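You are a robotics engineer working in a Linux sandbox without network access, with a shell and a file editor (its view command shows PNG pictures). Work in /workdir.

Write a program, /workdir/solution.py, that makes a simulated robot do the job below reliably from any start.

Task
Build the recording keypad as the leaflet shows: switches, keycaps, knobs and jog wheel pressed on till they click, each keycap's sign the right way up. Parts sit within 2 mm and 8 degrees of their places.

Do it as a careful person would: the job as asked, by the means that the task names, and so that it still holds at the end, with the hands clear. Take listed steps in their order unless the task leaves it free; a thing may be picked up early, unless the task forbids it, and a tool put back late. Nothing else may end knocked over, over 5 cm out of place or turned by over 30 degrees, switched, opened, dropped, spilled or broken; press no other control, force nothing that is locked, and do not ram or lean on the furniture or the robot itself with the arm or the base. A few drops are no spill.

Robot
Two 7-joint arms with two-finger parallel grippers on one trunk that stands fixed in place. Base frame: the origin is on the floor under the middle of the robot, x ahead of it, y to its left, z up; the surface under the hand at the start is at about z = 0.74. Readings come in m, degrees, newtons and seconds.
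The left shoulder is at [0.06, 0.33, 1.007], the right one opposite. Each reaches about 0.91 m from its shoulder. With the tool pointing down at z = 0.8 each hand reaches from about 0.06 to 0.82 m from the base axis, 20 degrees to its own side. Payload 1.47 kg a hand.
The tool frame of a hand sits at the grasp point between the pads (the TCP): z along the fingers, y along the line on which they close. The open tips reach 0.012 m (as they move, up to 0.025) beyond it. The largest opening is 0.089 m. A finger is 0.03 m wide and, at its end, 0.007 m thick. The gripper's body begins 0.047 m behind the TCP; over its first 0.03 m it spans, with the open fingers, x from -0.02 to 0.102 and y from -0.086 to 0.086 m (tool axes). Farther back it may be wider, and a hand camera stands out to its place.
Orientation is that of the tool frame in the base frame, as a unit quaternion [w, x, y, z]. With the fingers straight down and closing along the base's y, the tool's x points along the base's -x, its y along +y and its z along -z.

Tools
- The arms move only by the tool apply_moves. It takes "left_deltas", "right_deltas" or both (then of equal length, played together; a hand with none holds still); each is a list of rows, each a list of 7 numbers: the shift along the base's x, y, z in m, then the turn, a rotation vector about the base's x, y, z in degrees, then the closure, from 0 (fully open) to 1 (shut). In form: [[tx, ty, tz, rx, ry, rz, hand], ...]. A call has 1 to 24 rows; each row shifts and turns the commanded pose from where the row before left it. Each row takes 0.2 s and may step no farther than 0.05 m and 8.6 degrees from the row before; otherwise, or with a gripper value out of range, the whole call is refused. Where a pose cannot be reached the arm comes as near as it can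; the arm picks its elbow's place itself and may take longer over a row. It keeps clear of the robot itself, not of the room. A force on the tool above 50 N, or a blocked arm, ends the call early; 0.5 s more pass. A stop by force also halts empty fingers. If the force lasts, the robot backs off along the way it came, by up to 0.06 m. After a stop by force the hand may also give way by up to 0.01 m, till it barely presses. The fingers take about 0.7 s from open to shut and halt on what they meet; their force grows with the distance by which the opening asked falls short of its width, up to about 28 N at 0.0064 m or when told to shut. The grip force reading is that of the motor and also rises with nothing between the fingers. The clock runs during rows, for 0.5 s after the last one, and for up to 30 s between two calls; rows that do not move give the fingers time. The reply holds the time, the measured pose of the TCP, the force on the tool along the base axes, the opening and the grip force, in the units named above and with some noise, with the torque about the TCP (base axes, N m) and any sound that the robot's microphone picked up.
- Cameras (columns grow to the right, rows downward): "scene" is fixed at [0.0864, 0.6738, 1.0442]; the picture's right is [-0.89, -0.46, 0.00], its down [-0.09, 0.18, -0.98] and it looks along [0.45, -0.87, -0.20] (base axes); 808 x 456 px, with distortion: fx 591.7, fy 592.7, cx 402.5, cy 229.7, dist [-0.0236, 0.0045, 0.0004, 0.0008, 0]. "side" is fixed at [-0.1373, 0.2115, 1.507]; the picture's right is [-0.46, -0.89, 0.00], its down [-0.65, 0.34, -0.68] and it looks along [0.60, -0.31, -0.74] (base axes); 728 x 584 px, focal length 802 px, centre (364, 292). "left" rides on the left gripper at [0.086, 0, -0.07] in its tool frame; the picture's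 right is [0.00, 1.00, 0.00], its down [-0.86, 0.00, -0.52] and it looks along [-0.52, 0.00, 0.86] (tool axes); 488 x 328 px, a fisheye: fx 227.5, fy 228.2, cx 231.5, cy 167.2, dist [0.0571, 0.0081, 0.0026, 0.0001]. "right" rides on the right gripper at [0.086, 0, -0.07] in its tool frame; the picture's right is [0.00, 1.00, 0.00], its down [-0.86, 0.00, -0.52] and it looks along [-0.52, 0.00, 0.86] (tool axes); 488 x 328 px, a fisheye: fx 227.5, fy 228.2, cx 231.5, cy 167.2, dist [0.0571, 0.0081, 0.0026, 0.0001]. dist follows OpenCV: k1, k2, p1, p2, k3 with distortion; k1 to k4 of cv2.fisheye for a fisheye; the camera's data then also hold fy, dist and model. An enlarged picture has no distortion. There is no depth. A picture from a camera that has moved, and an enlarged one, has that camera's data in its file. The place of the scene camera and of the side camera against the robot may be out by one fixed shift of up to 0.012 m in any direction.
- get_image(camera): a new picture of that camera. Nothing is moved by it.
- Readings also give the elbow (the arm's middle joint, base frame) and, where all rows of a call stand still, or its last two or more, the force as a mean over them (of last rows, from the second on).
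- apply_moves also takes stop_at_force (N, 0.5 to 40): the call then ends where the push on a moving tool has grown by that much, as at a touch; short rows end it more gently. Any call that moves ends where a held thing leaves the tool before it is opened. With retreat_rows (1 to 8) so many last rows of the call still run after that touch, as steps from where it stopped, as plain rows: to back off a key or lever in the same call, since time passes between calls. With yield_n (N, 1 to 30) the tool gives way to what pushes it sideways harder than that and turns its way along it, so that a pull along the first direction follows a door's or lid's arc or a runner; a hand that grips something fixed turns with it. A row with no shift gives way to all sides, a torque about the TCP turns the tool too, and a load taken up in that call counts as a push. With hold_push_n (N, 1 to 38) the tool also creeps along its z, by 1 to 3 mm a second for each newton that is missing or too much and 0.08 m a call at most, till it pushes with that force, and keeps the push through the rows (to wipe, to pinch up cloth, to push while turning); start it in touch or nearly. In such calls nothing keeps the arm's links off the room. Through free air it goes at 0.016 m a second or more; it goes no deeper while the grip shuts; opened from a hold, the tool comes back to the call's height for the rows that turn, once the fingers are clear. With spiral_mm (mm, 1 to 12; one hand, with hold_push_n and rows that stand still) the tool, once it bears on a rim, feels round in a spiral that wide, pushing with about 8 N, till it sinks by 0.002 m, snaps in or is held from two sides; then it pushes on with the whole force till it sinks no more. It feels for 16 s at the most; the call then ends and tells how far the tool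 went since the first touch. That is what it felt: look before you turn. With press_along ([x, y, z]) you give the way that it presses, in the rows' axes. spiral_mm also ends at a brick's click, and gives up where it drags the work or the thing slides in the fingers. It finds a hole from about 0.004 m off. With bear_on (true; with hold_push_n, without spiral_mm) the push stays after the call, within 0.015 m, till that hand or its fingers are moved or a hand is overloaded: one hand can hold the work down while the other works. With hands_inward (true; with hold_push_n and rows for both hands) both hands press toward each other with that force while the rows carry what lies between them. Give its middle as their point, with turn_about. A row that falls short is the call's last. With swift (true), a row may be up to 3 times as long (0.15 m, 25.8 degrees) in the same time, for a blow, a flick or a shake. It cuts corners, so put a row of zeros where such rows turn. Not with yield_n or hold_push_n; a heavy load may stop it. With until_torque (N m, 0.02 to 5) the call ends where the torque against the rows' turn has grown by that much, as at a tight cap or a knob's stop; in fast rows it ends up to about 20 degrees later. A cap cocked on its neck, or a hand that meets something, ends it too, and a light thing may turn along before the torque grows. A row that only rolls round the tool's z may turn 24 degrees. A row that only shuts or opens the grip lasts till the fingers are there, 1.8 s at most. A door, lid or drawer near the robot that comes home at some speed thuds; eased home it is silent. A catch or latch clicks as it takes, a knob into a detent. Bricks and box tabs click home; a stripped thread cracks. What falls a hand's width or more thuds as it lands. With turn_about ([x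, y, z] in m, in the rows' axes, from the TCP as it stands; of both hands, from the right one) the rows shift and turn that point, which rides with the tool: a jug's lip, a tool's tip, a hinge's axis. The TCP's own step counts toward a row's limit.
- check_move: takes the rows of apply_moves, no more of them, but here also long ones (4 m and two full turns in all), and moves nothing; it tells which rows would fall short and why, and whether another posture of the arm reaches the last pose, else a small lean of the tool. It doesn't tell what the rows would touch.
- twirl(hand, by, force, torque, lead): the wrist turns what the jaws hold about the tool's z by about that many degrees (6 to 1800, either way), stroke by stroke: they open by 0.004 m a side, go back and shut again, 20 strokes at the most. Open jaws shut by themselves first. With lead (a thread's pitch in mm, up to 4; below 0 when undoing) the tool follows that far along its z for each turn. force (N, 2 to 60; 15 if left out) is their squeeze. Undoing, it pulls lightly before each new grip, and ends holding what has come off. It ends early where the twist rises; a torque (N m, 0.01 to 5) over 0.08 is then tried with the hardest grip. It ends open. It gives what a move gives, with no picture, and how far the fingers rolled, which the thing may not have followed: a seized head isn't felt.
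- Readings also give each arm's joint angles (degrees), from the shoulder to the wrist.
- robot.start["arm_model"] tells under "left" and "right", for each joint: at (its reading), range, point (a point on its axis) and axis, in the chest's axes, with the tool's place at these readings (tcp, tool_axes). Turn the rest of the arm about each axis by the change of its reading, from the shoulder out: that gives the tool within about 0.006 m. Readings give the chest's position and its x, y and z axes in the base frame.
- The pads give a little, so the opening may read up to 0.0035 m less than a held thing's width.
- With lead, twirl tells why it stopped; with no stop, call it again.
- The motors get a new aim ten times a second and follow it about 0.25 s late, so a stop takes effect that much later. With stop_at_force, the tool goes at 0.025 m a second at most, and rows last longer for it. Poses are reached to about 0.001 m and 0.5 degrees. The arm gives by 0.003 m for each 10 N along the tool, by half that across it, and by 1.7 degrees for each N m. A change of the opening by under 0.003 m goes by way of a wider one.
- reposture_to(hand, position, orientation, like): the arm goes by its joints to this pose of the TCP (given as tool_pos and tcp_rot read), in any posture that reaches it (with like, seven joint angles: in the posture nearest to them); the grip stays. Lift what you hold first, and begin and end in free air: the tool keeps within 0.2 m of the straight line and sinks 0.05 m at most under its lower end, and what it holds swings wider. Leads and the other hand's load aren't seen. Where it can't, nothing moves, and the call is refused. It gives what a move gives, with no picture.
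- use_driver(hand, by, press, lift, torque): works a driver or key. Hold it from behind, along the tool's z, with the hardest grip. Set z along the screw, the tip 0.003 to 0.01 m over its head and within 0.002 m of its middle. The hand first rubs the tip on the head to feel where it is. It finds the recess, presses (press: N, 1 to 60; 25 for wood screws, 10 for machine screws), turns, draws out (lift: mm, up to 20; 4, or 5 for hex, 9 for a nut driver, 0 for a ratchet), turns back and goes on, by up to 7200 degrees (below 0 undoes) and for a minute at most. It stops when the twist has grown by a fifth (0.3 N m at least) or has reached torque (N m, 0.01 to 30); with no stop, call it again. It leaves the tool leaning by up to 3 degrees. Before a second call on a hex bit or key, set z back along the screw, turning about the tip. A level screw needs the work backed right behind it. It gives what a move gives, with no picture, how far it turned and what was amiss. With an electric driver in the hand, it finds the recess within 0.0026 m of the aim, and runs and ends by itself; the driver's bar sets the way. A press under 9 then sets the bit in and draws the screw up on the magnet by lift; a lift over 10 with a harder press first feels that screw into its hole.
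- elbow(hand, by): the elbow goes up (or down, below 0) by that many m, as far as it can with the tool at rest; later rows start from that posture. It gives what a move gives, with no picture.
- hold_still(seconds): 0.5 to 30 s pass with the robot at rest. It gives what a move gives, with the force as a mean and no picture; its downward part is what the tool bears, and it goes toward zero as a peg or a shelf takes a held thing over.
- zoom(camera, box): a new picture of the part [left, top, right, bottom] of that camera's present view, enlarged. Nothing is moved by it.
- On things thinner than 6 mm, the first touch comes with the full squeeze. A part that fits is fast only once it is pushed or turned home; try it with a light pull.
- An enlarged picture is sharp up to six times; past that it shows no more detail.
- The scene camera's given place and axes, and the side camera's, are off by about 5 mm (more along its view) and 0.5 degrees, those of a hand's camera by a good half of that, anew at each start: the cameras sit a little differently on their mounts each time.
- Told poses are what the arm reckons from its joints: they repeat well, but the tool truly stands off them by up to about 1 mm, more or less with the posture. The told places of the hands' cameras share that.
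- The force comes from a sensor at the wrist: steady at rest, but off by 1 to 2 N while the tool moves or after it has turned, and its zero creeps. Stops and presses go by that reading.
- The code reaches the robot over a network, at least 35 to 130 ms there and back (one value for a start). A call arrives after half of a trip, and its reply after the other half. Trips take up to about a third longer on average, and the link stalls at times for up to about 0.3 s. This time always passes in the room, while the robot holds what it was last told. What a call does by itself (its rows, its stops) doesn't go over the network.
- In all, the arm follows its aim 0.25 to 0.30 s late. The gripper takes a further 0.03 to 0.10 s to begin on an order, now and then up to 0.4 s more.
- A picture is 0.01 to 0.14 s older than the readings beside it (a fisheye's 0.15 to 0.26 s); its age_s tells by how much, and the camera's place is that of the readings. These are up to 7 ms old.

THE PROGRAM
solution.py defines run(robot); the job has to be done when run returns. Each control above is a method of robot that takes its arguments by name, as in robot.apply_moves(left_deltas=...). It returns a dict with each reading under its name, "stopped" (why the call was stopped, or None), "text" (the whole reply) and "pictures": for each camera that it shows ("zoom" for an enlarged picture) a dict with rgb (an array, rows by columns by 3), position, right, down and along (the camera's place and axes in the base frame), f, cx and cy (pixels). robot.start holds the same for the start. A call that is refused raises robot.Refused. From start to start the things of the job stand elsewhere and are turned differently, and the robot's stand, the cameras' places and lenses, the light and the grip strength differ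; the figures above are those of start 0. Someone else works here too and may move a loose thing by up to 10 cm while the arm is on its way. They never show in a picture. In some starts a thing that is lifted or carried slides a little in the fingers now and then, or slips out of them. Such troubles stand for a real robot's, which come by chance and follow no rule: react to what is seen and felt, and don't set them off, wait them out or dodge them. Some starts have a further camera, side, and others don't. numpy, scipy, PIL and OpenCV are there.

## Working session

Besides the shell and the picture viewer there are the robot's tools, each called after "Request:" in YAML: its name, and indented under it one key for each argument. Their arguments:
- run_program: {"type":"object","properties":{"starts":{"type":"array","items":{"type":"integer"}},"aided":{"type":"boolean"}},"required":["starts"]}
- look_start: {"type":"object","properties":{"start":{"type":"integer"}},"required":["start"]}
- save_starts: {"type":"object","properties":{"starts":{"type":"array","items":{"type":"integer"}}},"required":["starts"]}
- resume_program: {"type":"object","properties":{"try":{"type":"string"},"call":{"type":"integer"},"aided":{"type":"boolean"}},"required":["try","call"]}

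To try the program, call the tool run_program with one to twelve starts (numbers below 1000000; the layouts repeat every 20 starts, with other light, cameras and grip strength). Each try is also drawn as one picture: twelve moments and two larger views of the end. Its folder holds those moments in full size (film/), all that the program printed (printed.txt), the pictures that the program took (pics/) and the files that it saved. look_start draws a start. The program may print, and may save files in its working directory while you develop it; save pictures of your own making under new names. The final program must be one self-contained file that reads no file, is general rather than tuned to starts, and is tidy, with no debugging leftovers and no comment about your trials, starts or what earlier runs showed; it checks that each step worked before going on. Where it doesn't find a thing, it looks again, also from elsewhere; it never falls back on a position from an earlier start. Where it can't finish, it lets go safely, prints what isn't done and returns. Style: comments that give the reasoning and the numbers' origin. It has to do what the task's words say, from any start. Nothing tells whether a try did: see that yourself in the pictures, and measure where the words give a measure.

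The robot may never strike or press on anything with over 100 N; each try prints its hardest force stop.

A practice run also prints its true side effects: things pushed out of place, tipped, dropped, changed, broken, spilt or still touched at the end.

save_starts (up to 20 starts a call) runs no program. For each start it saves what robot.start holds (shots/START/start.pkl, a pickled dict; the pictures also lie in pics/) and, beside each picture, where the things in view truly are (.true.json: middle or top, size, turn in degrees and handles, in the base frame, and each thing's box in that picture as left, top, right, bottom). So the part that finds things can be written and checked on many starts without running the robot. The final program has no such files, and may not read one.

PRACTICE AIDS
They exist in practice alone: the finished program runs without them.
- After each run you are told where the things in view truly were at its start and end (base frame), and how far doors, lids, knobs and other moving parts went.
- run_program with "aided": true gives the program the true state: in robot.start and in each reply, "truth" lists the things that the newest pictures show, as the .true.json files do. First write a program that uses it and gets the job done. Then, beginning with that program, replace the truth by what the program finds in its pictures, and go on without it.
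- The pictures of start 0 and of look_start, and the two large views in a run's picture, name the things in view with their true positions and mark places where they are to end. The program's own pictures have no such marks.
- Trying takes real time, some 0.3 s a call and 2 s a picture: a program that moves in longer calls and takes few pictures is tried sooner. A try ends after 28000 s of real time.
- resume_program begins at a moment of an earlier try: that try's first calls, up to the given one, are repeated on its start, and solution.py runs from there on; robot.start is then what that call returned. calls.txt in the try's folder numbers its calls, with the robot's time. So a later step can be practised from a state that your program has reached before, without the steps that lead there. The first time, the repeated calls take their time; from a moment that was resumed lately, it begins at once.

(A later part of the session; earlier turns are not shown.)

```bash
cd /workdir; cat dev/p2_parts.py
```

```text
from p1_geometry import *  # DEV

# ---------------------------------------------------------------------------
# The kit. Sizes were measured in close pictures and agree with the jaws'
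# readings. A part's frame is at the middle of its foot; the case's is at the
# middle of its top plate, with x toward the wheel and y toward the knobs.
# ---------------------------------------------------------------------------

TABLE = 740.0
PLATE = TABLE + 22.0
TRAY_POCKET, TRAY_TOP = TABLE + 5.0, TABLE + 13.3
UPRIGHT = 20                            # a part that tilts less than this is handled as if it stood
LEANING = (0, *range(25, 180, 15))      # the tilts to try for a part that leans on something


def rounded(length, width, radius, z):
    return np.concatenate([circle(2 * radius, z, 12, corner[:2])
                           for corner in rectangle(length - 2 * radius, width - 2 * radius, z)])


BAR = rectangle(9.6, 2.0, 0)[:, :2] - [0, 4.2]
# Outlines of the signs, the right way up as on the leaflet.
SIGNS = {
    'orange': [[(-1.0, 5.5), (-5.8, 2.1), (-1.0, -1.3), (-1.0, 1.2), (2.1, 1.2), (3.3, 0.1), (3.3, -1.7),
                (2.1, -2.9), (-2.4, -2.9), (-2.4, -4.7), (2.9, -4.7), (5.2, -2.6), (5.2, 1.0), (2.9, 3.0),
                (-1.0, 3.0)]],
    'purple': [[(4.9, 2.2), (-2.1, 5.1), (-3.6, 5.1), (-3.6, -5.4), (-2.1, -5.4), (-2.1, -0.6)]],
    'yellow': [[(-1.2, 5.1), (-4.2, -4.6), (4.2, -4.6), (2.1, 2.2), (0.5, -3.0), (-0.5, -2.7), (1.3, 3.2),
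                (1.7, 3.2), (1.2, 5.1)]],
    'white': [[(0.9, 5.1), (-0.6, 5.1), (-0.6, -1.3), (-1.8, -1.1), (-3.2, -1.6), (-4.2, -3.0), (-3.3, -4.5),
               (-1.6, -5.0), (0.1, -4.4), (0.9, -3.2), (0.9, 2.1), (4.8, 2.1)]],
    'blue': [[(-5.4, 0), (0, -3.8), (0, 3.8)], [(-0.3, 0), (4.7, -3.8), (4.7, 3.8)]],
    'black': [square(6.7, 0)[:, :2] + [0, 1.8], BAR],
    'green': [[(4.6, 0), (-3.2, 4.5), (-3.2, -4.5)]],
    'red': [circle(7.3, 0, 16, (0, 1.9))[:, :2], BAR],
}


class Kind:
    """One sort of part.

    width is its size between the jaws, hold the height above its foot for the
    finger tips, seat the height of its foot over the plate when it is home,
    stroke how far above that it meets the hole's rim, the stem or the shaft,
    period the turn after which it looks the same (0: round), and tilts those
    at which it can rest on a level surface.
    """

    def __init__(self, name, colour, body, width, hold, seat, stroke, period, tilts, sign=()):
        self.name, self.colour, self.body, self.sign = name, colour, body, sign
        self.width, self.hold, self.seat, self.stroke = width, hold, seat, stroke
        self.period, self.tilts = period, tilts
        self.height = body.corners[:, 2].max()
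        self.middle = UP * self.height / 2
        self.diagonal = 2 * np.linalg.norm(body.corners - self.middle, axis=1).max()
        self.shape = sum((outline(np.c_[line, np.full(len(line), self.height)]) for line in sign), body)

    def resting(self, middle, floor, yaw, tilt, roll=0):
        """Its frame when it rests on the height floor, with its middle over the given point."""
        frame = pose((*middle[:2], 0), turn(0, 0, yaw) @ turn(0, tilt, 0) @ turn(0, 0, roll)) @ pose(-self.middle)
        return raised(frame, floor - lowest(frame, self.body.corners))

    def retilted(self, frame, tilt):
        """The frame turned about the part's middle, the shortest way, till it has this tilt."""
        middle, axis = apply(frame, self.middle), unit(np.cross(UP, frame[:3, 2]))
        return pose(middle, turn(axis * (tilt - tilt_of(frame)))) @ pose(-middle) @ frame

    def squared(self, frame):
        """The frame as the pads will set it: tilted about a level y axis only, or upright if nearly so."""
        yaw = heading(frame[:3, 1]) - 90
        tilt = np.degrees(np.arctan2(frame[:3, 2] @ turn(0, 0, yaw)[:, 0], frame[2, 2]))
        rotation = turn(0, 0, yaw + 180 * (tilt < -UPRIGHT)) @ turn(0, abs(tilt) * (abs(tilt) > UPRIGHT), 0)
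        return pose(apply(frame, self.middle), rotation) @ pose(-self.middle)


def keycap(colour):
    body = block(colour, rounded(17.9, 17.9, 1.5, 0), rounded(17.9, 17.9, 1.5, 7.6), rounded(15.7, 15.7, 1.5, 11))
    body += outline(square(6.2, 0)).at(pose(rotation=turn(180, 0, 0)))         # the socket's mouth
    return Kind(colour + ' keycap', colour, body, 17.7, 3.2, 7.7, 3.0, 360, (0, 90, 180), SIGNS[colour])


def knob(name, colour, width, top, height):
    body = block(colour, circle(width, 0), circle(width, height - 1.5), circle(top, height))
    body += outline(circle(8.4, 0, 16)).at(pose(rotation=turn(180, 0, 0)))     # the bore's mouth
    return Kind(name, colour, body, width, 5.0, 0.2, 11.9, 0, (0, 90, 180))


SWITCH = Kind(
    'switch', 'white',
    block('black', circle(4, 0, 12), circle(4, 2.3, 12))
    + block('black', square(10.8, 2.3), square(13.7, 3.5), square(13.7, 7.8))
    + block('white', square(15.7, 7.8), square(15.7, 8.6))
    + block('white', square(14, 8.6), square(13.9, 14.4), square(12.8, 15.1))
    + block('red', square(6.9, 15), square(6.9, 15.12))
    + block('red', rectangle(4, 1.4, 15.1), rectangle(4, 1.4, 18.5))
    + block('red', rectangle(1.4, 4, 15.1), rectangle(1.4, 4, 18.5)),
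    14.1, 10.2, -8.0, 8.0, 90, (0, 98, 77, 41, 142, 180))

CASE_BODY = block('grey', rounded(195.6, 139.6, 5, TABLE - PLATE), rounded(195.6, 139.6, 5, 0), step=4)
KEY_PITCH = 25
LANES = -23.5, 23       # y of the free strips, 27 and 30 mm wide, between the rows of keys and of knobs
HOLE = outline(square(14.14, 0), 2)
SHAFT = block('grey', circle(6, 0, 16), circle(6, 11, 16), circle(4, 12.1, 16))


class Slot:
    """A place on the case: what goes there, what shows while it is empty, and what must be in first."""

    def __init__(self, kind, x, y, bare=Shape(), under=None):
        self.kind, self.bare, self.under = kind, bare.at(pose((x, y, 0))), under
        self.frame = pose((x, y, kind.seat))
        self.filled = self.confirmed = False       # heard to click home, and seen there afterwards


def leaflet_steps():
    """The slots of each of the leaflet's steps, filled as its picture from above shows."""
    holes = [(x, y) for y in (-1, -46) for x in range(-72, 4, KEY_PITCH)]
    switches = [Slot(SWITCH, x, y, HOLE) for x, y in holes]
    keycaps = [Slot(keycap(colour), x, y, under=switch) for colour, (x, y), switch in zip(SIGNS, holes, switches)]
    knobs = [Slot(knob(colour + ' knob', colour, 17.9, 16.1, 17), x, 47, SHAFT)
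             for colour, x in (('gold', -68), ('teal', -26), ('pink', 16))]
    return [switches, keycaps, knobs, [Slot(knob('jog wheel', 'white', 43.9, 42.2, 15.4), 60, -22, SHAFT)]]


# ---------------------------------------------------------------------------
# Telling the parts in a picture
# ---------------------------------------------------------------------------

# Colours as (log red/green, log blue/green), counted from white. Each camera is
# balanced on the table's wood, the one colour that is always in view.
TINTS = {'wood': (0.13, -0.27), 'grey': (-0.08, 0.12), 'white': (0.03, -0.03), 'black': (0.02, -0.03),
         'red': (0.93, -0.1), 'orange': (0.53, -0.73), 'gold': (0.21, -0.77), 'yellow': (0.13, -0.99),
         'green': (-0.5, -0.46), 'teal': (-1.2, 0.0), 'blue': (-0.32, 0.46), 'purple': (0.33, 0.56),
         'pink': (0.51, 0.14)}


def wood_colour(views):
    pixels = np.concatenate([view.soft[::4, ::4].reshape(-1, 3) for view in views])
    red, green, blue = pixels.T
    return np.median(pixels[(red > 1.25 * blue) & (green > blue) & (green > 60)], axis=0)


def likeness(view, pixels, colour):
    """How well, from 0 to 1, the view shows the named colour at a 2-D array of pixels."""
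    def above(values, limit, softness):
        return 0.5 + 0.5 * np.tanh((values - limit) / softness)

    logs = np.log((view.sample(pixels) + 8) / (view.arm.wood + 8))     # 8 keeps dark grain in bounds
    light = logs[..., 1]
    tint = logs[..., ::2] - logs[..., 1:2] + TINTS['wood']
    wanted = np.array(TINTS[colour])
    strength = np.linalg.norm(wanted)
    if strength < 0.2:
        neutral = np.exp(-0.5 * ((tint - wanted) ** 2).sum(-1) / 0.13 ** 2)
        if colour == 'black':
            return np.sqrt(neutral) * above(-light, 0.35, 0.25)
        return neutral * above(light, -0.45 if colour == 'white' else -0.9, 0.25)
    along, across = tint @ wanted / strength, tint @ (wanted[::-1] * [-1, 1]) / strength
    if colour == 'wood':        # sheen pales the wood and shade deepens it; the carpet is pale and redder
        return (above(along - 2 * across.clip(0), 0.17, 0.02) * above(-along, -0.54, 0.02)
                * above(-abs(across), -0.1, 0.02) * above(light, -1.0, 0.1))
    return np.exp(-0.5 * (np.arctan2(across, along) / 0.25) ** 2) * above(along, 0.62 * strength, 0.1)


def colour_match(view, shape, cover):
    """How well the picture shows each block's colour inside that block's outline."""
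    labels = np.zeros(view.rgb.shape[:2], np.uint8)
    blocks = sorted(shape.blocks, key=lambda b: -np.linalg.norm(b[1].mean(0) - view.eye))
    blocks += [b for b in cover.blocks if b[1][:, 2].max() > shape.corners[:, 2].min() + 2]     # not what it is on
    for number, (_, corners, _) in enumerate(blocks, 1):
        cv2.fillConvexPoly(labels, cv2.convexHull(view.project(corners).round().astype(np.int32)), number)
    logs, weights = [0.0], [1e-6]
    for colour in {colour for _, _, colour in shape.blocks}:
        numbers = [number for number, b in enumerate(blocks[:len(shape.blocks)], 1) if b[2] == colour]
        pixels = np.argwhere(np.isin(labels, numbers))[:, ::-1]
        if len(pixels):         # a geometric mean, so that each colour has to be there
            logs.append(np.log(likeness(view, pixels[None, ::1 + len(pixels) // 2000], colour).mean() + 0.01))
            weights.append(np.sqrt(len(pixels)))
    return np.exp(np.average(logs, weights=weights))


def sign_match(view, kind, frame):
    """Correlation of a keycap's top, taken to be at frame, with its sign."""
    drawn = np.zeros((130, 130), np.uint8)                  # 13 mm square, 10 pixels a mm
    for line in kind.sign:
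        cv2.fillPoly(drawn, [np.round(np.array(line)[:, ::-1] * 10 + 64.5).astype(np.int32)], 255)
    steps = (np.arange(130) - 64.5) / 10
    seen = view.sample(view.project(apply(frame, grid(steps, steps, [kind.height])))[None]).sum(-1)
    drawn = cv2.GaussianBlur(drawn, (0, 0), 3)
    dark_sign = kind.colour in ('orange', 'yellow', 'white')
    return np.corrcoef(drawn.ravel(), seen.ravel() * (-1 if dark_sign else 1))[0, 1]


def end_match(view, kind, frame):
    """How well, from 0 to 1, the end of a knob that faces the camera is plain, but for the bore in its foot.

    This tells the wheel from the microphone's mesh head and capsule holder, which have its size and colour.
    """
    sight = apply(inverse(frame), view.eye) - kind.middle
    if abs(sight[2]) < 0.25 * np.linalg.norm(sight):        # seen too nearly edge on to tell
        return 1.0
    steps = np.linspace(-0.4, 0.4, 21) * kind.width
    points = grid(steps, steps, [kind.height * (sight[2] > 0)]).reshape(21, 21, 3)
    light = np.log(view.sample(view.project(apply(frame, points))).mean(-1) + 8)
    radius = np.linalg.norm(points[..., :2], axis=2)
    # Shade and grain bend a plain face's brightness by up to 0.08 from point to point, a pattern by 0.25.
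    rough = abs(ndimage.laplace(light))[(5.5 < radius) & (radius < 0.36 * kind.width)].mean()
    # The bore is darker than all the face round it, by about 1; shade across the face makes 0.01 at most.
    bore_shows = light[radius < 4.2].min() < light[(5 < radius) & (radius < 7)].min() - 0.15
    return min(1.0, 0.1 / rough) * (1.0 if bore_shows == (sight[2] < 0) else 0.6)


def merit(view, kind, frame, cover):
    """How sure it is, from 0 to 1, that a part of this kind is at frame: edges, colour and sign."""
    shape = kind.shape if tilt_of(frame) < UPRIGHT else kind.body
    score = view.agreement(shape.at(frame), cover, all_round=tilt_of(frame) > UPRIGHT)
    score *= min(1.0, 2 * colour_match(view, shape.at(frame), cover))
    if kind.sign:               # without the sign to go by, there is less to be sure of
        score *= np.clip(sign_match(view, kind, frame), 0, 1) ** 2 if shape is kind.shape else 0.7
    elif not kind.period:
        score *= end_match(view, kind, frame)
    return score


def slide_into_place(view, shape, frames, radius, grain, cover):
    """Shift each frame, level and by up to radius mm, to where the shape's edges fit best.

    The picture is shrunk to about grain mm a pixel and split by edge direction,
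    so that all shifts are scored at once. Returns (score, frame), best first.
    """
    middle = apply(frames[0], shape.corners.mean(0))
    scale = view.pixels_per_mm(middle)
    shrink = min(1.0, 1 / (grain * scale))
    extent = (radius + 1.3 * np.linalg.norm(shape.corners - shape.corners.mean(0), axis=1).max()) * scale
    low = (view.project(middle) - extent).clip(0, view.size - 40).astype(int)
    high = (view.project(middle) + extent).clip(low + 40, view.size).astype(int)
    small = cv2.resize(view.soft[low[1]:high[1], low[0]:high[0]], None, fx=shrink, fy=shrink,
                       interpolation=cv2.INTER_AREA)
    by_row, by_column = np.gradient(small, axis=(0, 1))
    slopes = np.array([np.linalg.norm(np.cos(a) * by_column + np.sin(a) * by_row, axis=2)
                       for a in np.arange(12) * np.pi / 12])
    slopes = (slopes - np.roll(slopes, 6, axis=0)).clip(0)
    # Edges stand out from their surroundings; the saturation keeps strong ones from ruling.
    slopes = slopes / (slopes + 4 + 0.5 * ndimage.uniform_filter(slopes, (1, 5, 5)))
    reach = int(np.ceil(radius * scale * shrink))
    slopes = np.pad(slopes, ((0, 0), (reach, reach), (reach, reach)))
    windows = np.lib.stride_tricks.sliding_window_view(slopes, (2 * reach + 1,) * 2, axis=(1, 2))
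    results = []
    for frame in frames:
        pixels, across = view.edge_pixels(*shape.at(frame).visible_edges(view.eye, cover))
        pixels = np.round((pixels - low + 0.5) * shrink - 0.5).astype(int)
        seen = ((pixels >= 0) & (pixels < small.shape[1::-1])).all(1)
        if seen.sum() >= 12:
            column, row = pixels[seen].T
            direction = np.round(np.arctan2(*across[seen].T[::-1]) * 12 / np.pi).astype(int) % 12
            scores = windows[direction, row, column].mean(0)
            best = np.array(np.unravel_index(scores.argmax(), scores.shape))[::-1]
            there = view.on_level(view.project(middle) + (best - reach) / shrink, middle[2])
            results.append((scores.max(), pose(there - middle) @ frame))
    return sorted(results, key=lambda result: -result[0])


# Merits: from close by a part in a pose that fits scores 0.6 to 0.9, and anything else under 0.45.
CERTAIN, SURE, LIKELY, FAINT = 0.65, 0.48, 0.28, 0.12


def locate(view, kind, point, tilts, floors, radius, cover=Shape()):
    """The best (merit, frame) for a part of this kind resting on one of the floors, around point."""
    def rank(result):       # a knob has much the same outline lying, so a fallen pose has to fit clearly better
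        return result[0] * (0.85 if result[0] and tilt_of(result[1]) > UPRIGHT else 1)

    best = 0.0, None
    for tilt, floor in itertools.product(tilts, floors):
        period = 360 if tilt % 180 else kind.period if tilt == 0 else min(kind.period, 90)
        shape = (kind.shape if tilt == 0 else kind.body).at(pose(-kind.middle))
        middle = view.on_level(view.project(point), floor + kind.height / 2)
        # Propped on something, a square part may also lie on any corner.
        rolls = range(0, 90, 15) if tilts is LEANING and tilt and kind.period else [0]
        frames = [kind.resting(middle, floor, yaw, tilt, roll) @ pose(kind.middle)
                  for yaw in range(0, max(period, 1), 8 if tilt else 6) for roll in rolls]
        spread = ((3, 3, 4, 8, 8, 6) if tilts is LEANING
                  else (1.5, 1.5, 0.3, 0, 3 * bool(tilt % 180), 5 * bool(period)))
        for _, frame in slide_into_place(view, shape, frames, radius, 0.5, cover)[:3]:
            for _ in range(2 if tilts is LEANING else 1):
                frame = view.fit(shape, frame, np.array(spread), 1.0, cover, turn(0, 0, heading(frame[:3, 1]) - 90))
            # A few edges fit anywhere, so a part that would be mostly hidden counts for less.
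            shown, whole = (len(shape.at(frame).visible_edges(view.eye, hiding)[0]) for hiding in (cover, None))
            frame = frame @ pose(-kind.middle)
            score = merit(view, kind, frame, cover) * min(1.0, 2 * shown / whole)
            best = max(best, (score, frame), key=rank)
        if best[0] > CERTAIN and tilts is not LEANING:
            break
    return best
```

```bash
cd /workdir; cat dev/p6_job.py
```

```text
from p5_plan import *  # DEV
def note(*a): pass  # DEV

# ---------------------------------------------------------------------------
# The job
# ---------------------------------------------------------------------------

CLEAR = TABLE + 57      # fingers this high are well above the finished keypad's 41 mm
# A fit to a picture that shows nothing of what was sought may also break down in the arithmetic.
SETBACKS = Trouble, ValueError, cv2.error
MOST_SURVEYS = 40       # each setback costs one or two, so this allows for a setback with every part


class Job:
    def __init__(self, robot):
        self.table = Table()
        self.arms = [Arm(robot, 'right'), Arm(robot, 'left')]
        self.surveys = 0
        self.swept = []                 # where parts lay that were swept; one still there is tried the other way
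        self.in_doubt = True            # whether the table has to be looked over before the next move

    # -- Getting about ------------------------------------------------------

    def travel(self, arm, target):
        """Bring hand and load over target, by the lowest, straightest way that clears everything."""
        for other in self.arms:
            if other is not arm:
                self.park(other)
        arm.parked = False
        points = arm.outside()
        # A load goes just over what lies below: if it slips, it has little to fall and does not bounce far.
        clearance = 7 if arm.load and self.table.unaccounted() < 2 else 25
        # A loose part may have been put where the table was bare.
        heights = ndimage.maximum_filter(self.table.heights(), 5).clip(TABLE + SWITCH.height) + clearance

        def rises(poses):
            swept = np.einsum('nij,kj->nki', poses[:, :3, :3], points) + poses[:, None, :3, 3]
            return (heights[cells(swept)] - swept[..., 2]).max(1).clip(0)

        end, ways = raised(target, rises(target[None])[0]), []
        for via_x in None, 420, 330:        # a bend toward the robot leads round the leaflets
            via = [pose((via_x, *(arm.tool + end)[1:3, 3] / 2), arm.tool[:3, :3])] if via_x else []
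            poses = np.array(arm.route(via + [end], 10))
            levels = ndimage.maximum_filter1d(poses[:, 2, 3] + rises(poses), 7)     # 30 mm early and late
            cramped = np.sum(np.linalg.norm(poses[:, :2, 3] - arm.shoulder[:2], axis=1) < 240)
            poses[:, 2, 3] = levels
            ways.append((len(poses) + 10 * cramped + abs(np.diff(levels)).sum() / 10, poses))
        poses = min(ways, key=lambda way: way[0])[1]
        if end[2, 3] > target[2, 3] + 65: note('note stay', round(end[2, 3] - target[2, 3]))  # DEV
        # The arm cuts corners, so it waits a row after rising. Pictures are up to
        # 0.26 s old, so two rows at rest come before any is taken.
        arm.go(*poses[[0, 0]], *poses[3:-1:3], poses[-1], end, end, end)

    def park(self, arm):
        """High beside the table, out of the other arm's way, with the elbow up again."""
        if not arm.parked:
            arm.move(raised(arm.tool, max(0, 1050 - arm.position[2])))
            arm.reposture(tool_pose((300, arm.sign * 520, 1070), -arm.sign * 70))
            arm.parked = True

    # -- Looking ------------------------------------------------------------

    def survey_views(self):
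        """Pictures of the whole table. Each survey stands a little elsewhere, to see past things."""
        x, aside = ((500, 0), (440, 60), (560, -50))[self.surveys % 3]
        self.surveys += 1
        views = []
        for arm in self.arms:
            for other in self.arms:
                self.park(other)
            arm.parked = False
            own = []
            for y in 466, 276, 86:
                # The camera looks outward; the two boxes cover all that the fingers leave free.
                arm.move(*[tool_pose((x, arm.sign * (y + aside), 1050), -arm.sign * 90)] * 3)
                own += [arm.zoom(box) for box in ((85, 10, 240, 175), (223, 10, 378, 175))]
            arm.wood = wood_colour(own)
            views += own
        return views

    def survey(self):
        views = self.survey_views()
        if not self.table.find_case(views):
            raise Trouble('the case was not found')
        self.table.map_ground(views)
        for arm in self.arms[::-1]:
            if not arm.calibrated:
                self.table.map_clutter()
                self.calibrate(arm)
                self.table.find_case(views)
                self.table.map_ground(views)
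        self.table.find_parts(views)
        self.table.map_clutter()
        self.in_doubt = False
        note('survey', self.table.case[:3, 3], round(heading(self.table.case[:3, 0]), 1), ' '.join(f"{p.kind.name[:6]}:{p.score:.2f}@{p.middle[0]:.0f},{p.middle[1]:.0f}" + ('' if p.upright else f'/T{tilt_of(p.frame):.0f}') for p in self.table.parts))  # DEV

    def calibrate(self, arm):
        """Find how the camera really sits on the hand, from the case seen at four turns of the wrist."""
        centre = apply(self.table.case, [-35, -10, 0])
        over, outward = arm.within_reach(centre, 300, 660), centre - arm.shoulder
        shape, sights = self.table.case_shape(), []
        for twist, height in (-135, 100), (-45, 150), (45, 100), (135, 130):
            self.travel(arm, tool_pose(over + height * UP, heading(outward) + arm.sign * twist))
            view = arm.look(centre, 70)
            score, frame = self.table.fit_case(view, self.table.case, 20)
            if score > CASE_SURE:
                points, *edges = view.match(shape.at(frame), 2)
                sights.append((view, apply(inverse(frame), points), *edges))

        def misses(guess):
            mount = arm.told_mount @ pose(guess[:3], turn(guess[3:6]))
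            case = level_pose(guess[6], guess[7], 0) @ self.table.case @ level_pose(0, 0, 0, guess[8])
            # Priors: the mount is good to 5 mm and 0.4 degrees, each told pose to 0.25 mm and 0.05.
            slips = guess[9:].reshape(-1, 6)
            result = [guess[:3] / 5, guess[3:6] / 0.4, (slips / np.repeat([0.25, 0.05], 3)).ravel()]
            for (view, points, found, across, weight), slip in zip(sights, slips):
                camera = view.tool @ pose(slip[:3], turn(slip[3:])) @ mount
                result.append(((view.project(apply(case, points), camera) - found) * across).sum(1) * weight)
            return np.concatenate(result)

        if len(sights) < 3:
            raise Trouble('the case was not found from close by')
        best = least_squares(misses, np.zeros(9 + 6 * len(sights)), loss='soft_l1').x
        note('mount', arm.side, len(sights), best[:9], abs(best[9:]).max().round(2))  # DEV
        if abs(best[9:]).max() > 1.5:
            raise Trouble('the views of the case do not agree')
        arm.mount, arm.calibrated = arm.told_mount @ pose(best[:3], turn(best[3:6])), True

    def inspect(self, arm, part, yaw):
        """Look at a loose part from close above, if need be from two sides, and put its frame right."""
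        kind, table = part.kind, self.table
        arm.set_gap(opening_for(part))
        over = arm.within_reach(part.middle)[:2]
        for swivel in 0, -90 * np.sign(arm.twist(tool_pose((*over, 0), yaw))):
            self.travel(arm, tool_pose((*over, CLEAR + 33), yaw + swivel))
            view = arm.look(part.middle, 0.6 * kind.width + 20)
            cover = fingers(arm.gap).at(view.tool) + table.case_shape().at(table.case)
            floors, propped = table.floors(part.middle), False
            score, frame = locate(view, kind, part.middle, kind.tilts, floors, 14, cover)
            if score < CERTAIN and floors != [TABLE] or score < SURE:
                floors = np.arange(min(floors) - 3, max(floors) + 20, 10)       # from in a hole to on the keys
                other_score, other = locate(view, kind, part.middle, LEANING, floors, 14, cover)
                note('examine', round(float(score), 2), round(float(other_score), 2), None if frame is None else round(tilt_of(frame)), None if other is None else round(tilt_of(other)))  # DEV
                if other_score - 0.04 > score:          # with so many freedoms, it has to fit better
                    score, frame, propped = other_score - 0.04, other, tilt_of(other) > 10
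            note('inspect', kind.name, round(float(score), 2), None if frame is None else (apply(frame, kind.middle).round(1), round(heading(frame[:3, 0])), round(tilt_of(frame))), 'propped' * bool(propped))  # DEV
            # Nothing foreign lies on the case, so what the surveys keep finding there is taken on less.
            insisted = table.doubts(kind, part.middle) > 1 and table.off_case(part.middle) < 0
            if score > (0.35 if insisted else SURE) and table.has_room(Part(kind, frame)):
                part.frame, part.score, part.propped = frame if propped else kind.squared(frame), score, propped
                return
        self.table.parts.remove(part)
        self.table.doubted.append((kind, part.middle))
        raise Trouble(f'the {kind.name} is not where it was seen')

    def check_hold(self, arm):
        """See how the load sits in the hand, and tell if it was made out.

        The pads fix all but a slide and a turn in their own plane.
        """
        kind, held = arm.load.kind, arm.load.frame
        view = arm.look(apply(arm.tool @ held, kind.middle), 0.6 * kind.width + 9)
        cover = fingers(arm.gap).at(view.tool)
        shape = (kind.shape if tilt_of(view.tool @ held) < UPRIGHT else kind.body).at(pose(-kind.middle))
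        middle = held @ pose(kind.middle)
        # From the camera, a slide along the fingers looks like one across them, but for 1 % in size
        # for each mm. So it has to fit clearly better, as has a turn: each try bears a handicap.
        tries = [((x, 0, 0), 0, (2, 0.2, 0.3, 0.3, 1, 0.4), 0.01 * abs(x)) for x in (0, -1.5, 1.5)]
        tries += [((0, 0, z), pitch, (4, 0.2, 4, 1, 6 if pitch else 1.5, 0.4), 0.08 + 0.002 * abs(pitch))
                  for z in (0, -1.5, 1.5, -3, 3, 6) for pitch in (0, -12, 12, -25, 25)]
        fits = []
        for slide, pitch, spread, handicap in tries:
            frame = view.tool @ pose(middle[:3, 3] + slide, turn(0, pitch, 0) @ middle[:3, :3])
            frame = view.fit(shape, frame, np.array(spread), 2.0, cover, view.tool[:3, :3])
            # Only edges count, as colours fade between the fingers.
            fits.append((view.agreement(shape.at(frame), cover) - handicap, frame))
        score, frame = max(fits, key=lambda fit: fit[0])
        change = inverse(view.tool) @ frame  # DEV
        note('hold', round(float(score), 2), (change[:3, 3] - middle[:3, 3]).round(1), rotation_vector(change[:3, :3] @ middle[:3, :3].T).round(1), 'gap', round(arm.gap, 1))  # DEV
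        if score > LIKELY:
            arm.load.frame = inverse(view.tool) @ frame @ pose(-kind.middle)
        return score > LIKELY

    def sight_case(self, arm, point, radius=65):
        """The case's frame as this arm sees it round a point of the case, the view, and what blocks it."""
        view = arm.look(apply(self.table.case, point), radius)
        load = arm.load.kind.body.at(arm.load.frame) if arm.load else Shape()
        cover = (fingers(arm.gap) + load).at(view.tool)
        score, frame = self.table.fit_case(view, self.table.case, 0, cover)
        if score < 0.55:        # a fit that has caught only some of the edges scores up to 0.45
            # So near, the keys look alike one place aside. The search keeps to a third of their pitch.
            score, frame = max((score, frame), self.table.fit_case(view, self.table.case, KEY_PITCH / 3, cover),
                               key=lambda fit: fit[0])
        note('case', round(score, 2), frame[:3, 3].round(1), round(heading(frame[:3, 0]), 1))  # DEV
        if score < CASE_SURE:
            raise Trouble('the case is not where it was')
        self.table.case = level_pose(*frame[:2, 3], PLATE, heading(frame[:3, 0]))
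        return raised(self.table.case, frame[2, 3] - PLATE), view, cover

    def seen_home(self, slot, case, view, cover):
        """Whether the view shows the slot's part within 1 mm and 4 degrees of its seat: half of what is allowed."""
        for other in self.table.slots:
            if other.filled and other is not slot:
                cover += other.kind.body.at(case @ other.frame)
        cover += CASE_BODY.at(case)
        seat, spread = case @ slot.frame, np.array([1, 1, 0.3, 0, 0, 3 * bool(slot.kind.period)])
        frame = view.fit(slot.kind.shape, seat, spread, 1.0, cover)
        score, off = merit(view, slot.kind, frame, cover), inverse(seat) @ frame
        note('home', slot.kind.name, round(float(score), 2), off[:3, 3].round(1), round(heading(off[:3, 0]), 1))  # DEV
        return score > LIKELY and np.linalg.norm(off[:3, 3]) < 1 and abs(heading(off[:3, 0])) < 4

    def confirm(self, arm, slot):
        """See the slot's part home from close above, from this side or another."""
        for swivel in 0, -90 * np.sign(arm.twist(arm.tool)):
            if swivel:
                self.travel(arm, tool_pose(arm.position, tool_yaw(arm.tool) + swivel))
            if self.seen_home(slot, *self.sight_case(arm, slot.frame[:3, 3])):
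                return True
        return False

    def hover(self, point, height):
        """Bring the nearer arm over a point of the case, and return it."""
        place = apply(self.table.case, point)
        arm = min(self.arms, key=lambda arm: np.linalg.norm(place - arm.shoulder))
        self.travel(arm, tool_pose((*arm.within_reach(place, 300, 660)[:2], height), heading(place - arm.shoulder)))
        return arm

    def recheck(self):
        """Look at the whole keypad, then closely at each part in doubt. One that has popped off is put on again."""
        # From 130 mm above the plate, the whole case shows beside the fingers.
        sight = self.sight_case(self.hover(np.zeros(3), PLATE + 130), np.zeros(3), 105)
        for slot in self.table.in_sight():
            slot.confirmed = slot.confirmed and self.seen_home(slot, *sight)
        for slot in self.table.in_sight():
            slot.confirmed = slot.confirmed or self.confirm(self.hover(slot.frame[:3, 3], CLEAR + 25), slot)
            if not slot.confirmed and sum(arm.clicks for arm in self.arms) < len(self.table.seated()):
                slot.filled, self.in_doubt = False, True

    # -- Handling -----------------------------------------------------------

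    def pick_up(self, plan, part):
        arm, kind = plan.arm, part.kind
        arm.set_gap(opening_for(part))
        self.travel(arm, plan.pick)
        arm.descend(plan.pick)
        arm.grip(0)
        note('grip', round(arm.gap, 1), (arm.position - plan.pick[:3, 3]).round(1), arm.joints.round().astype(int))  # DEV
        if not kind.width - PAD_GIVE < arm.gap < opening_for(part) - 3:
            raise Trouble(f'the fingers did not close on the {kind.name}')
        self.table.parts.remove(part)
        # The pads centre the part between them; along them it stays where it stood.
        held = plan.held.copy()
        held[[0, 2], 3] = (inverse(arm.tool) @ plan.pick @ plan.held)[[0, 2], 3]
        arm.load = Part(kind, held)

    def let_go(self, arm):
        """Take any push or pull off, open a little, and rise clear."""
        # The arm gives by 1 mm for 2.5 to 4.5 N, and a part that is lifted by 1.5 mm pops out again.
        for _ in range(2):
            if abs(arm.force[2]) > 4:
                arm.move(raised(arm.tool, arm.force[2] / 6))
        if arm.closure == 1:
            arm.grip(min(arm.gap + SLACK, FULL_GAP))
        arm.load = None
        arm.move(*[raised(arm.tool, max(0, CLEAR - lowest(arm.tool, arm.outside())))] * 3)

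    def set_down(self, arm, goal):
        """Put the load on the table at goal."""
        kind = arm.load.kind
        self.travel(arm, goal @ inverse(arm.load.frame))
        self.check_hold(arm)
        put, middle = goal @ inverse(arm.load.frame), arm.load.middle
        lean = np.clip(lean_of(put), LEAN_LOW - 2, LEAN_HIGH + 2)
        put = tool_pose(apply(put, middle), tool_yaw(put), lean) @ pose(-middle)
        put = raised(put, TABLE - lowest(put, arm.outside()))
        arm.descend(raised(put, 15))
        if arm.move(raised(put, 4), step=3, stop_at_force=3):       # a part that has shifted touches early
            arm.move(raised(put, -2), step=1, stop_at_force=1.5)
        note('down', (arm.position - put[:3, 3]).round(1), round(lean), arm.force, bool(arm.stopped))  # DEV
        self.table.parts.append(Part(kind, put @ arm.load.frame))
        self.let_go(arm)

    def seat(self, arm, slot, goal):
        """Press the load into its slot till it clicks."""
        kind = slot.kind
        on_case = inverse(self.table.case) @ goal
        for _ in range(3):
            self.travel(arm, raised(self.table.case @ on_case @ inverse(arm.load.frame), kind.stroke + 16))
            if not self.check_hold(arm):
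                raise Trouble(f'the {kind.name} is not in the fingers as expected')
            case, _, _ = self.sight_case(arm, slot.frame[:3, 3])
            put = case @ on_case @ inverse(arm.load.frame)
            if (lowest(put, hand_points(arm.gap)) < case[2, 3] + 0.5 or abs(arm.load.middle[0]) > 5.5
                    or tilt_of(put) < 172):
                raise Trouble(f'the {kind.name} has slid too far in the fingers')
            foot, place = arm.load.frame[:3, 3], (case @ on_case)[:3, 3]
            arm.descend(raised(put, kind.stroke + 10))
            arm.aim(foot, place, kind.stroke + np.array([6, 4, 2.5, 1.5]))
            off = apply(arm.tool, foot) - place  # DEV
            put = raised(arm.tool, place[2] - apply(arm.tool, foot)[2])
            clicks = arm.clicks
            # It clicks at about 3 N, and from 17 N on it slides in the fingers. The last 6 N come
            # without the guard, for after a stop the arm backs off and may pull the part out again.
            if arm.move(put, step=2.5, stop_at_force=9):
                arm.move(raised(arm.tool, -2.5))
            note('press', arm.clicks > clicks, off[:2].round(1), (apply(arm.tool, foot) - place).round(1), arm.force, bool(arm.stopped))  # DEV
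            if arm.clicks == clicks and arm.position[2] - put[2, 3] < 2:
                arm.move(raised(arm.tool, np.clip(arm.force[2] - 13, -12, 0) / 3), step=1)         # up to 13 N
                note('press more', arm.clicks > clicks, (arm.position - put[:3, 3]).round(1), arm.force, bool(arm.stopped))  # DEV
            if arm.clicks == clicks and 1 < arm.position[2] - put[2, 3] < kind.stroke + 2:
                arm.play([np.zeros(6)], hold_push_n=12, spiral_mm=2.5)      # it has caught on a rim
                note('press more spiral', arm.clicks > clicks, (apply(arm.tool, foot) - place).round(1), arm.force, arm.stopped[28:70] if arm.stopped else '')  # DEV
            if arm.clicks > clicks:
                self.let_go(arm)
                if arm.clicks == clicks:
                    raise Trouble(f'the {kind.name} has popped out again')
                slot.filled = True
                return
            arm.move(raised(arm.tool, kind.stroke + 12), step=5)
        raise Trouble(f'the {kind.name} does not go in')

    def sweep(self, arm, part):
        """Slide a part that lies between the rows along its lane, out onto the open plate. False if it cannot."""
        case = self.table.case
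        x, y, _ = apply(inverse(case), part.middle)
        lane = min(LANES, key=lambda lane: abs(lane - y))
        tries = sum(near(part.middle, [place], 4) for place in self.swept)
        if abs(lane - y) > 14 or x > 25 or tries > 1:
            return False
        self.swept.append(part.middle)
        off_middle = abs(lane - y) > 2
        if part.kind.period and not part.propped and (not off_middle if tries else off_middle):
            # Off the lane's middle, a square part that is pushed catches on a key. So it is drawn by its top.
            way = [(x, (lane + y) / 2)] * 5 + [(along, lane + (lane - y) / 2) for along in (x, 33)]
            height, options = part.corners[:, 2].max() - PLATE + 2, {'hold_push_n': 4}
        else:
            # It is pushed from behind. Any lower, the fingers' ribs would rub the keycaps.
            way, height, options = [(x - 32, lane), (9, lane)], 8, {'stop_at_force': 3}
        yaw = min(heading(case[:3, 0]) + np.array([0, 180]), key=lambda a: abs(arm.twist(tool_pose(part.middle, a))))
        tools = [tool_pose(apply(case, (*point, height + finger_length(1))), yaw) for point in way]
        arm.grip(1)
        self.travel(arm, tools[0])
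        arm.descend(tools[0])
        arm.move(*tools, step=7, **options)
        note('note sweep', np.round([x, y], 1), apply(inverse(case), arm.position).round(1), arm.force, options, arm.stopped)  # DEV
        self.table.parts.remove(part)
        self.recover()
        return True

    def advance(self, slot, parts):
        """Bring the handiest of the parts into the slot, or one move nearer to it."""
        def plan_for(part):
            plan = Planner(self.table, self.arms, part, slot).best(part.frame)
            if plan.arm is None:
                raise Trouble(f'there is no room to handle the {part.kind.name}')
            return plan

        def awkwardness(part):
            return Planner(self.table, self.arms, part, slot).direct(part.frame, [part.middle]).cost

        # One that has fallen on the case is in the way of the others, so it comes first.
        likely = [part for part in parts if part.score > LIKELY]
        part = min([part for part in likely if self.table.off_case(part.middle) < 0]
                   or [part for part in likely if part.upright] or parts, key=awkwardness)
        plan = plan_for(part)
        for _ in range(2):      # the arm that takes the part has to have seen it itself
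            arm = plan.arm
            self.inspect(arm, part, tool_yaw(plan.pick))
            plan = plan_for(part)
            if plan.arm is arm:
                break
        note('plan', plan.arm.side, round(plan.cost, 1), 'seat' if plan.seating else 'move', plan.pick[:3, 3].round(), 'tw', round(plan.arm.twist(plan.pick)), 'lean', round(lean_of(plan.pick)), plan.goal[:3, 3].round(), round(plan.arm.twist(plan.goal @ inverse(plan.held))), apply(plan.held, part.kind.middle).round(1))  # DEV
        if self.table.off_case(part.middle) < 0:
            for other in self.table.slots:      # fingers at work among the seated parts may disturb them
                other.confirmed = False
            if plan.cost > HEMMED_IN and self.sweep(plan.arm, part):
                return
        self.pick_up(plan, part)
        if plan.seating:
            try:
                self.seat(plan.arm, slot, plan.goal)
            except Trouble:     # this part, or one that was dropped earlier, may now be in the slot
                self.table.parts.append(Part(slot.kind, raised(plan.goal, slot.kind.stroke)))
                raise
            slot.confirmed = self.confirm(plan.arm, slot)
        elif part.propped:      # how it has settled between the pads is not known, so it goes to the table first
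            plan.arm.move(plan.goal @ inverse(plan.arm.load.frame), step=2, stop_at_force=8)
            self.put_aside(plan.arm)
        else:
            self.set_down(plan.arm, plan.goal)

    def put_aside(self, arm):
        """Set the load down on a free spot, upright if the hand can lean that far."""
        kind, frame = arm.load.kind, arm.tool @ arm.load.frame
        tilt = 0 if tilt_of(frame) < -LEAN_LOW else min(kind.tilts, key=lambda t: abs(t - tilt_of(frame)))
        planner = Planner(self.table, [arm], Part(kind, frame))
        goals = planner.placings(kind.retilted(frame, tilt), 30)
        if goals:
            self.set_down(arm, planner.cheapest(frame, [arm.load.frame], goals).goal)

    def recover(self):
        """Leave the hands empty and clear. What went wrong may have moved things, so all is in doubt."""
        self.in_doubt = True
        for arm in self.arms:
            for _ in range(3):
                with contextlib.suppress(*SETBACKS):
                    if arm.load:
                        self.put_aside(arm)
            if not arm.parked:
                self.let_go(arm)

    def look_over(self):
        """Survey the table, from all three standpoints if need be."""
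        if self.surveys >= MOST_SURVEYS:
            raise Trouble('too much has gone wrong')
        for _ in range(3):
            try:
                return self.survey()
            except SETBACKS as trouble:
                note('TROUBLE', trouble)  # DEV
                self.recover()
                last_trouble = trouble
        raise last_trouble

    def fill(self, slot):
        """Work on one slot till it is filled, or till three surveys in a row show nothing for it."""
        vain_surveys = 0
        for _ in range(12):
            if self.in_doubt:
                self.look_over()
            parts = [part for part in self.table.parts if part.kind is slot.kind]
            vain_surveys = 0 if parts else vain_surveys + 1
            self.in_doubt = not parts
            try:
                if parts:
                    self.advance(slot, parts)
            except SETBACKS as trouble:
                print(f'{slot.kind.name}: {trouble}')
                note('TROUBLE', trouble)  # DEV
                self.recover()
            if slot.filled or vain_surveys > 3:
                return

    def work_through(self, slots):
        """Give each empty one of the slots a turn, then check the keypad."""
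        empty = [slot for slot in slots if not slot.filled]
        for slot in empty:
            if slot.under is None or slot.under.filled:
                self.fill(slot)
        try:
            if empty:
                self.recheck()
        except SETBACKS as trouble:
            print('Checking the keypad:', trouble)
            self.recover()

    def build(self):
        """Go through the leaflet's steps. After each, all slots so far that are still empty get another turn."""
        so_far = []
        for step in self.table.steps:
            so_far += step
            self.work_through(step)
            self.work_through(so_far)


def run(robot):
    job = Job(robot)
    try:
        job.build()
    except SETBACKS as trouble:
        print('Stopped early:', trouble)
    job.recover()
    for arm in job.arms:
        job.park(arm)
    # A keycap that is seen home vouches for the switch under it.
    undone = [slot for slot in job.table.slots
              if not slot.filled or (slot in job.table.in_sight() and not slot.confirmed)]
    for slot in undone:
        print(f'Not done: the {slot.kind.name} at {slot.frame[:2, 3]} mm on the case',
              'clicked, but was not seen home.' if slot.filled else 'is not on.')
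    if not undone:
        print('All parts clicked and were seen home.')
```

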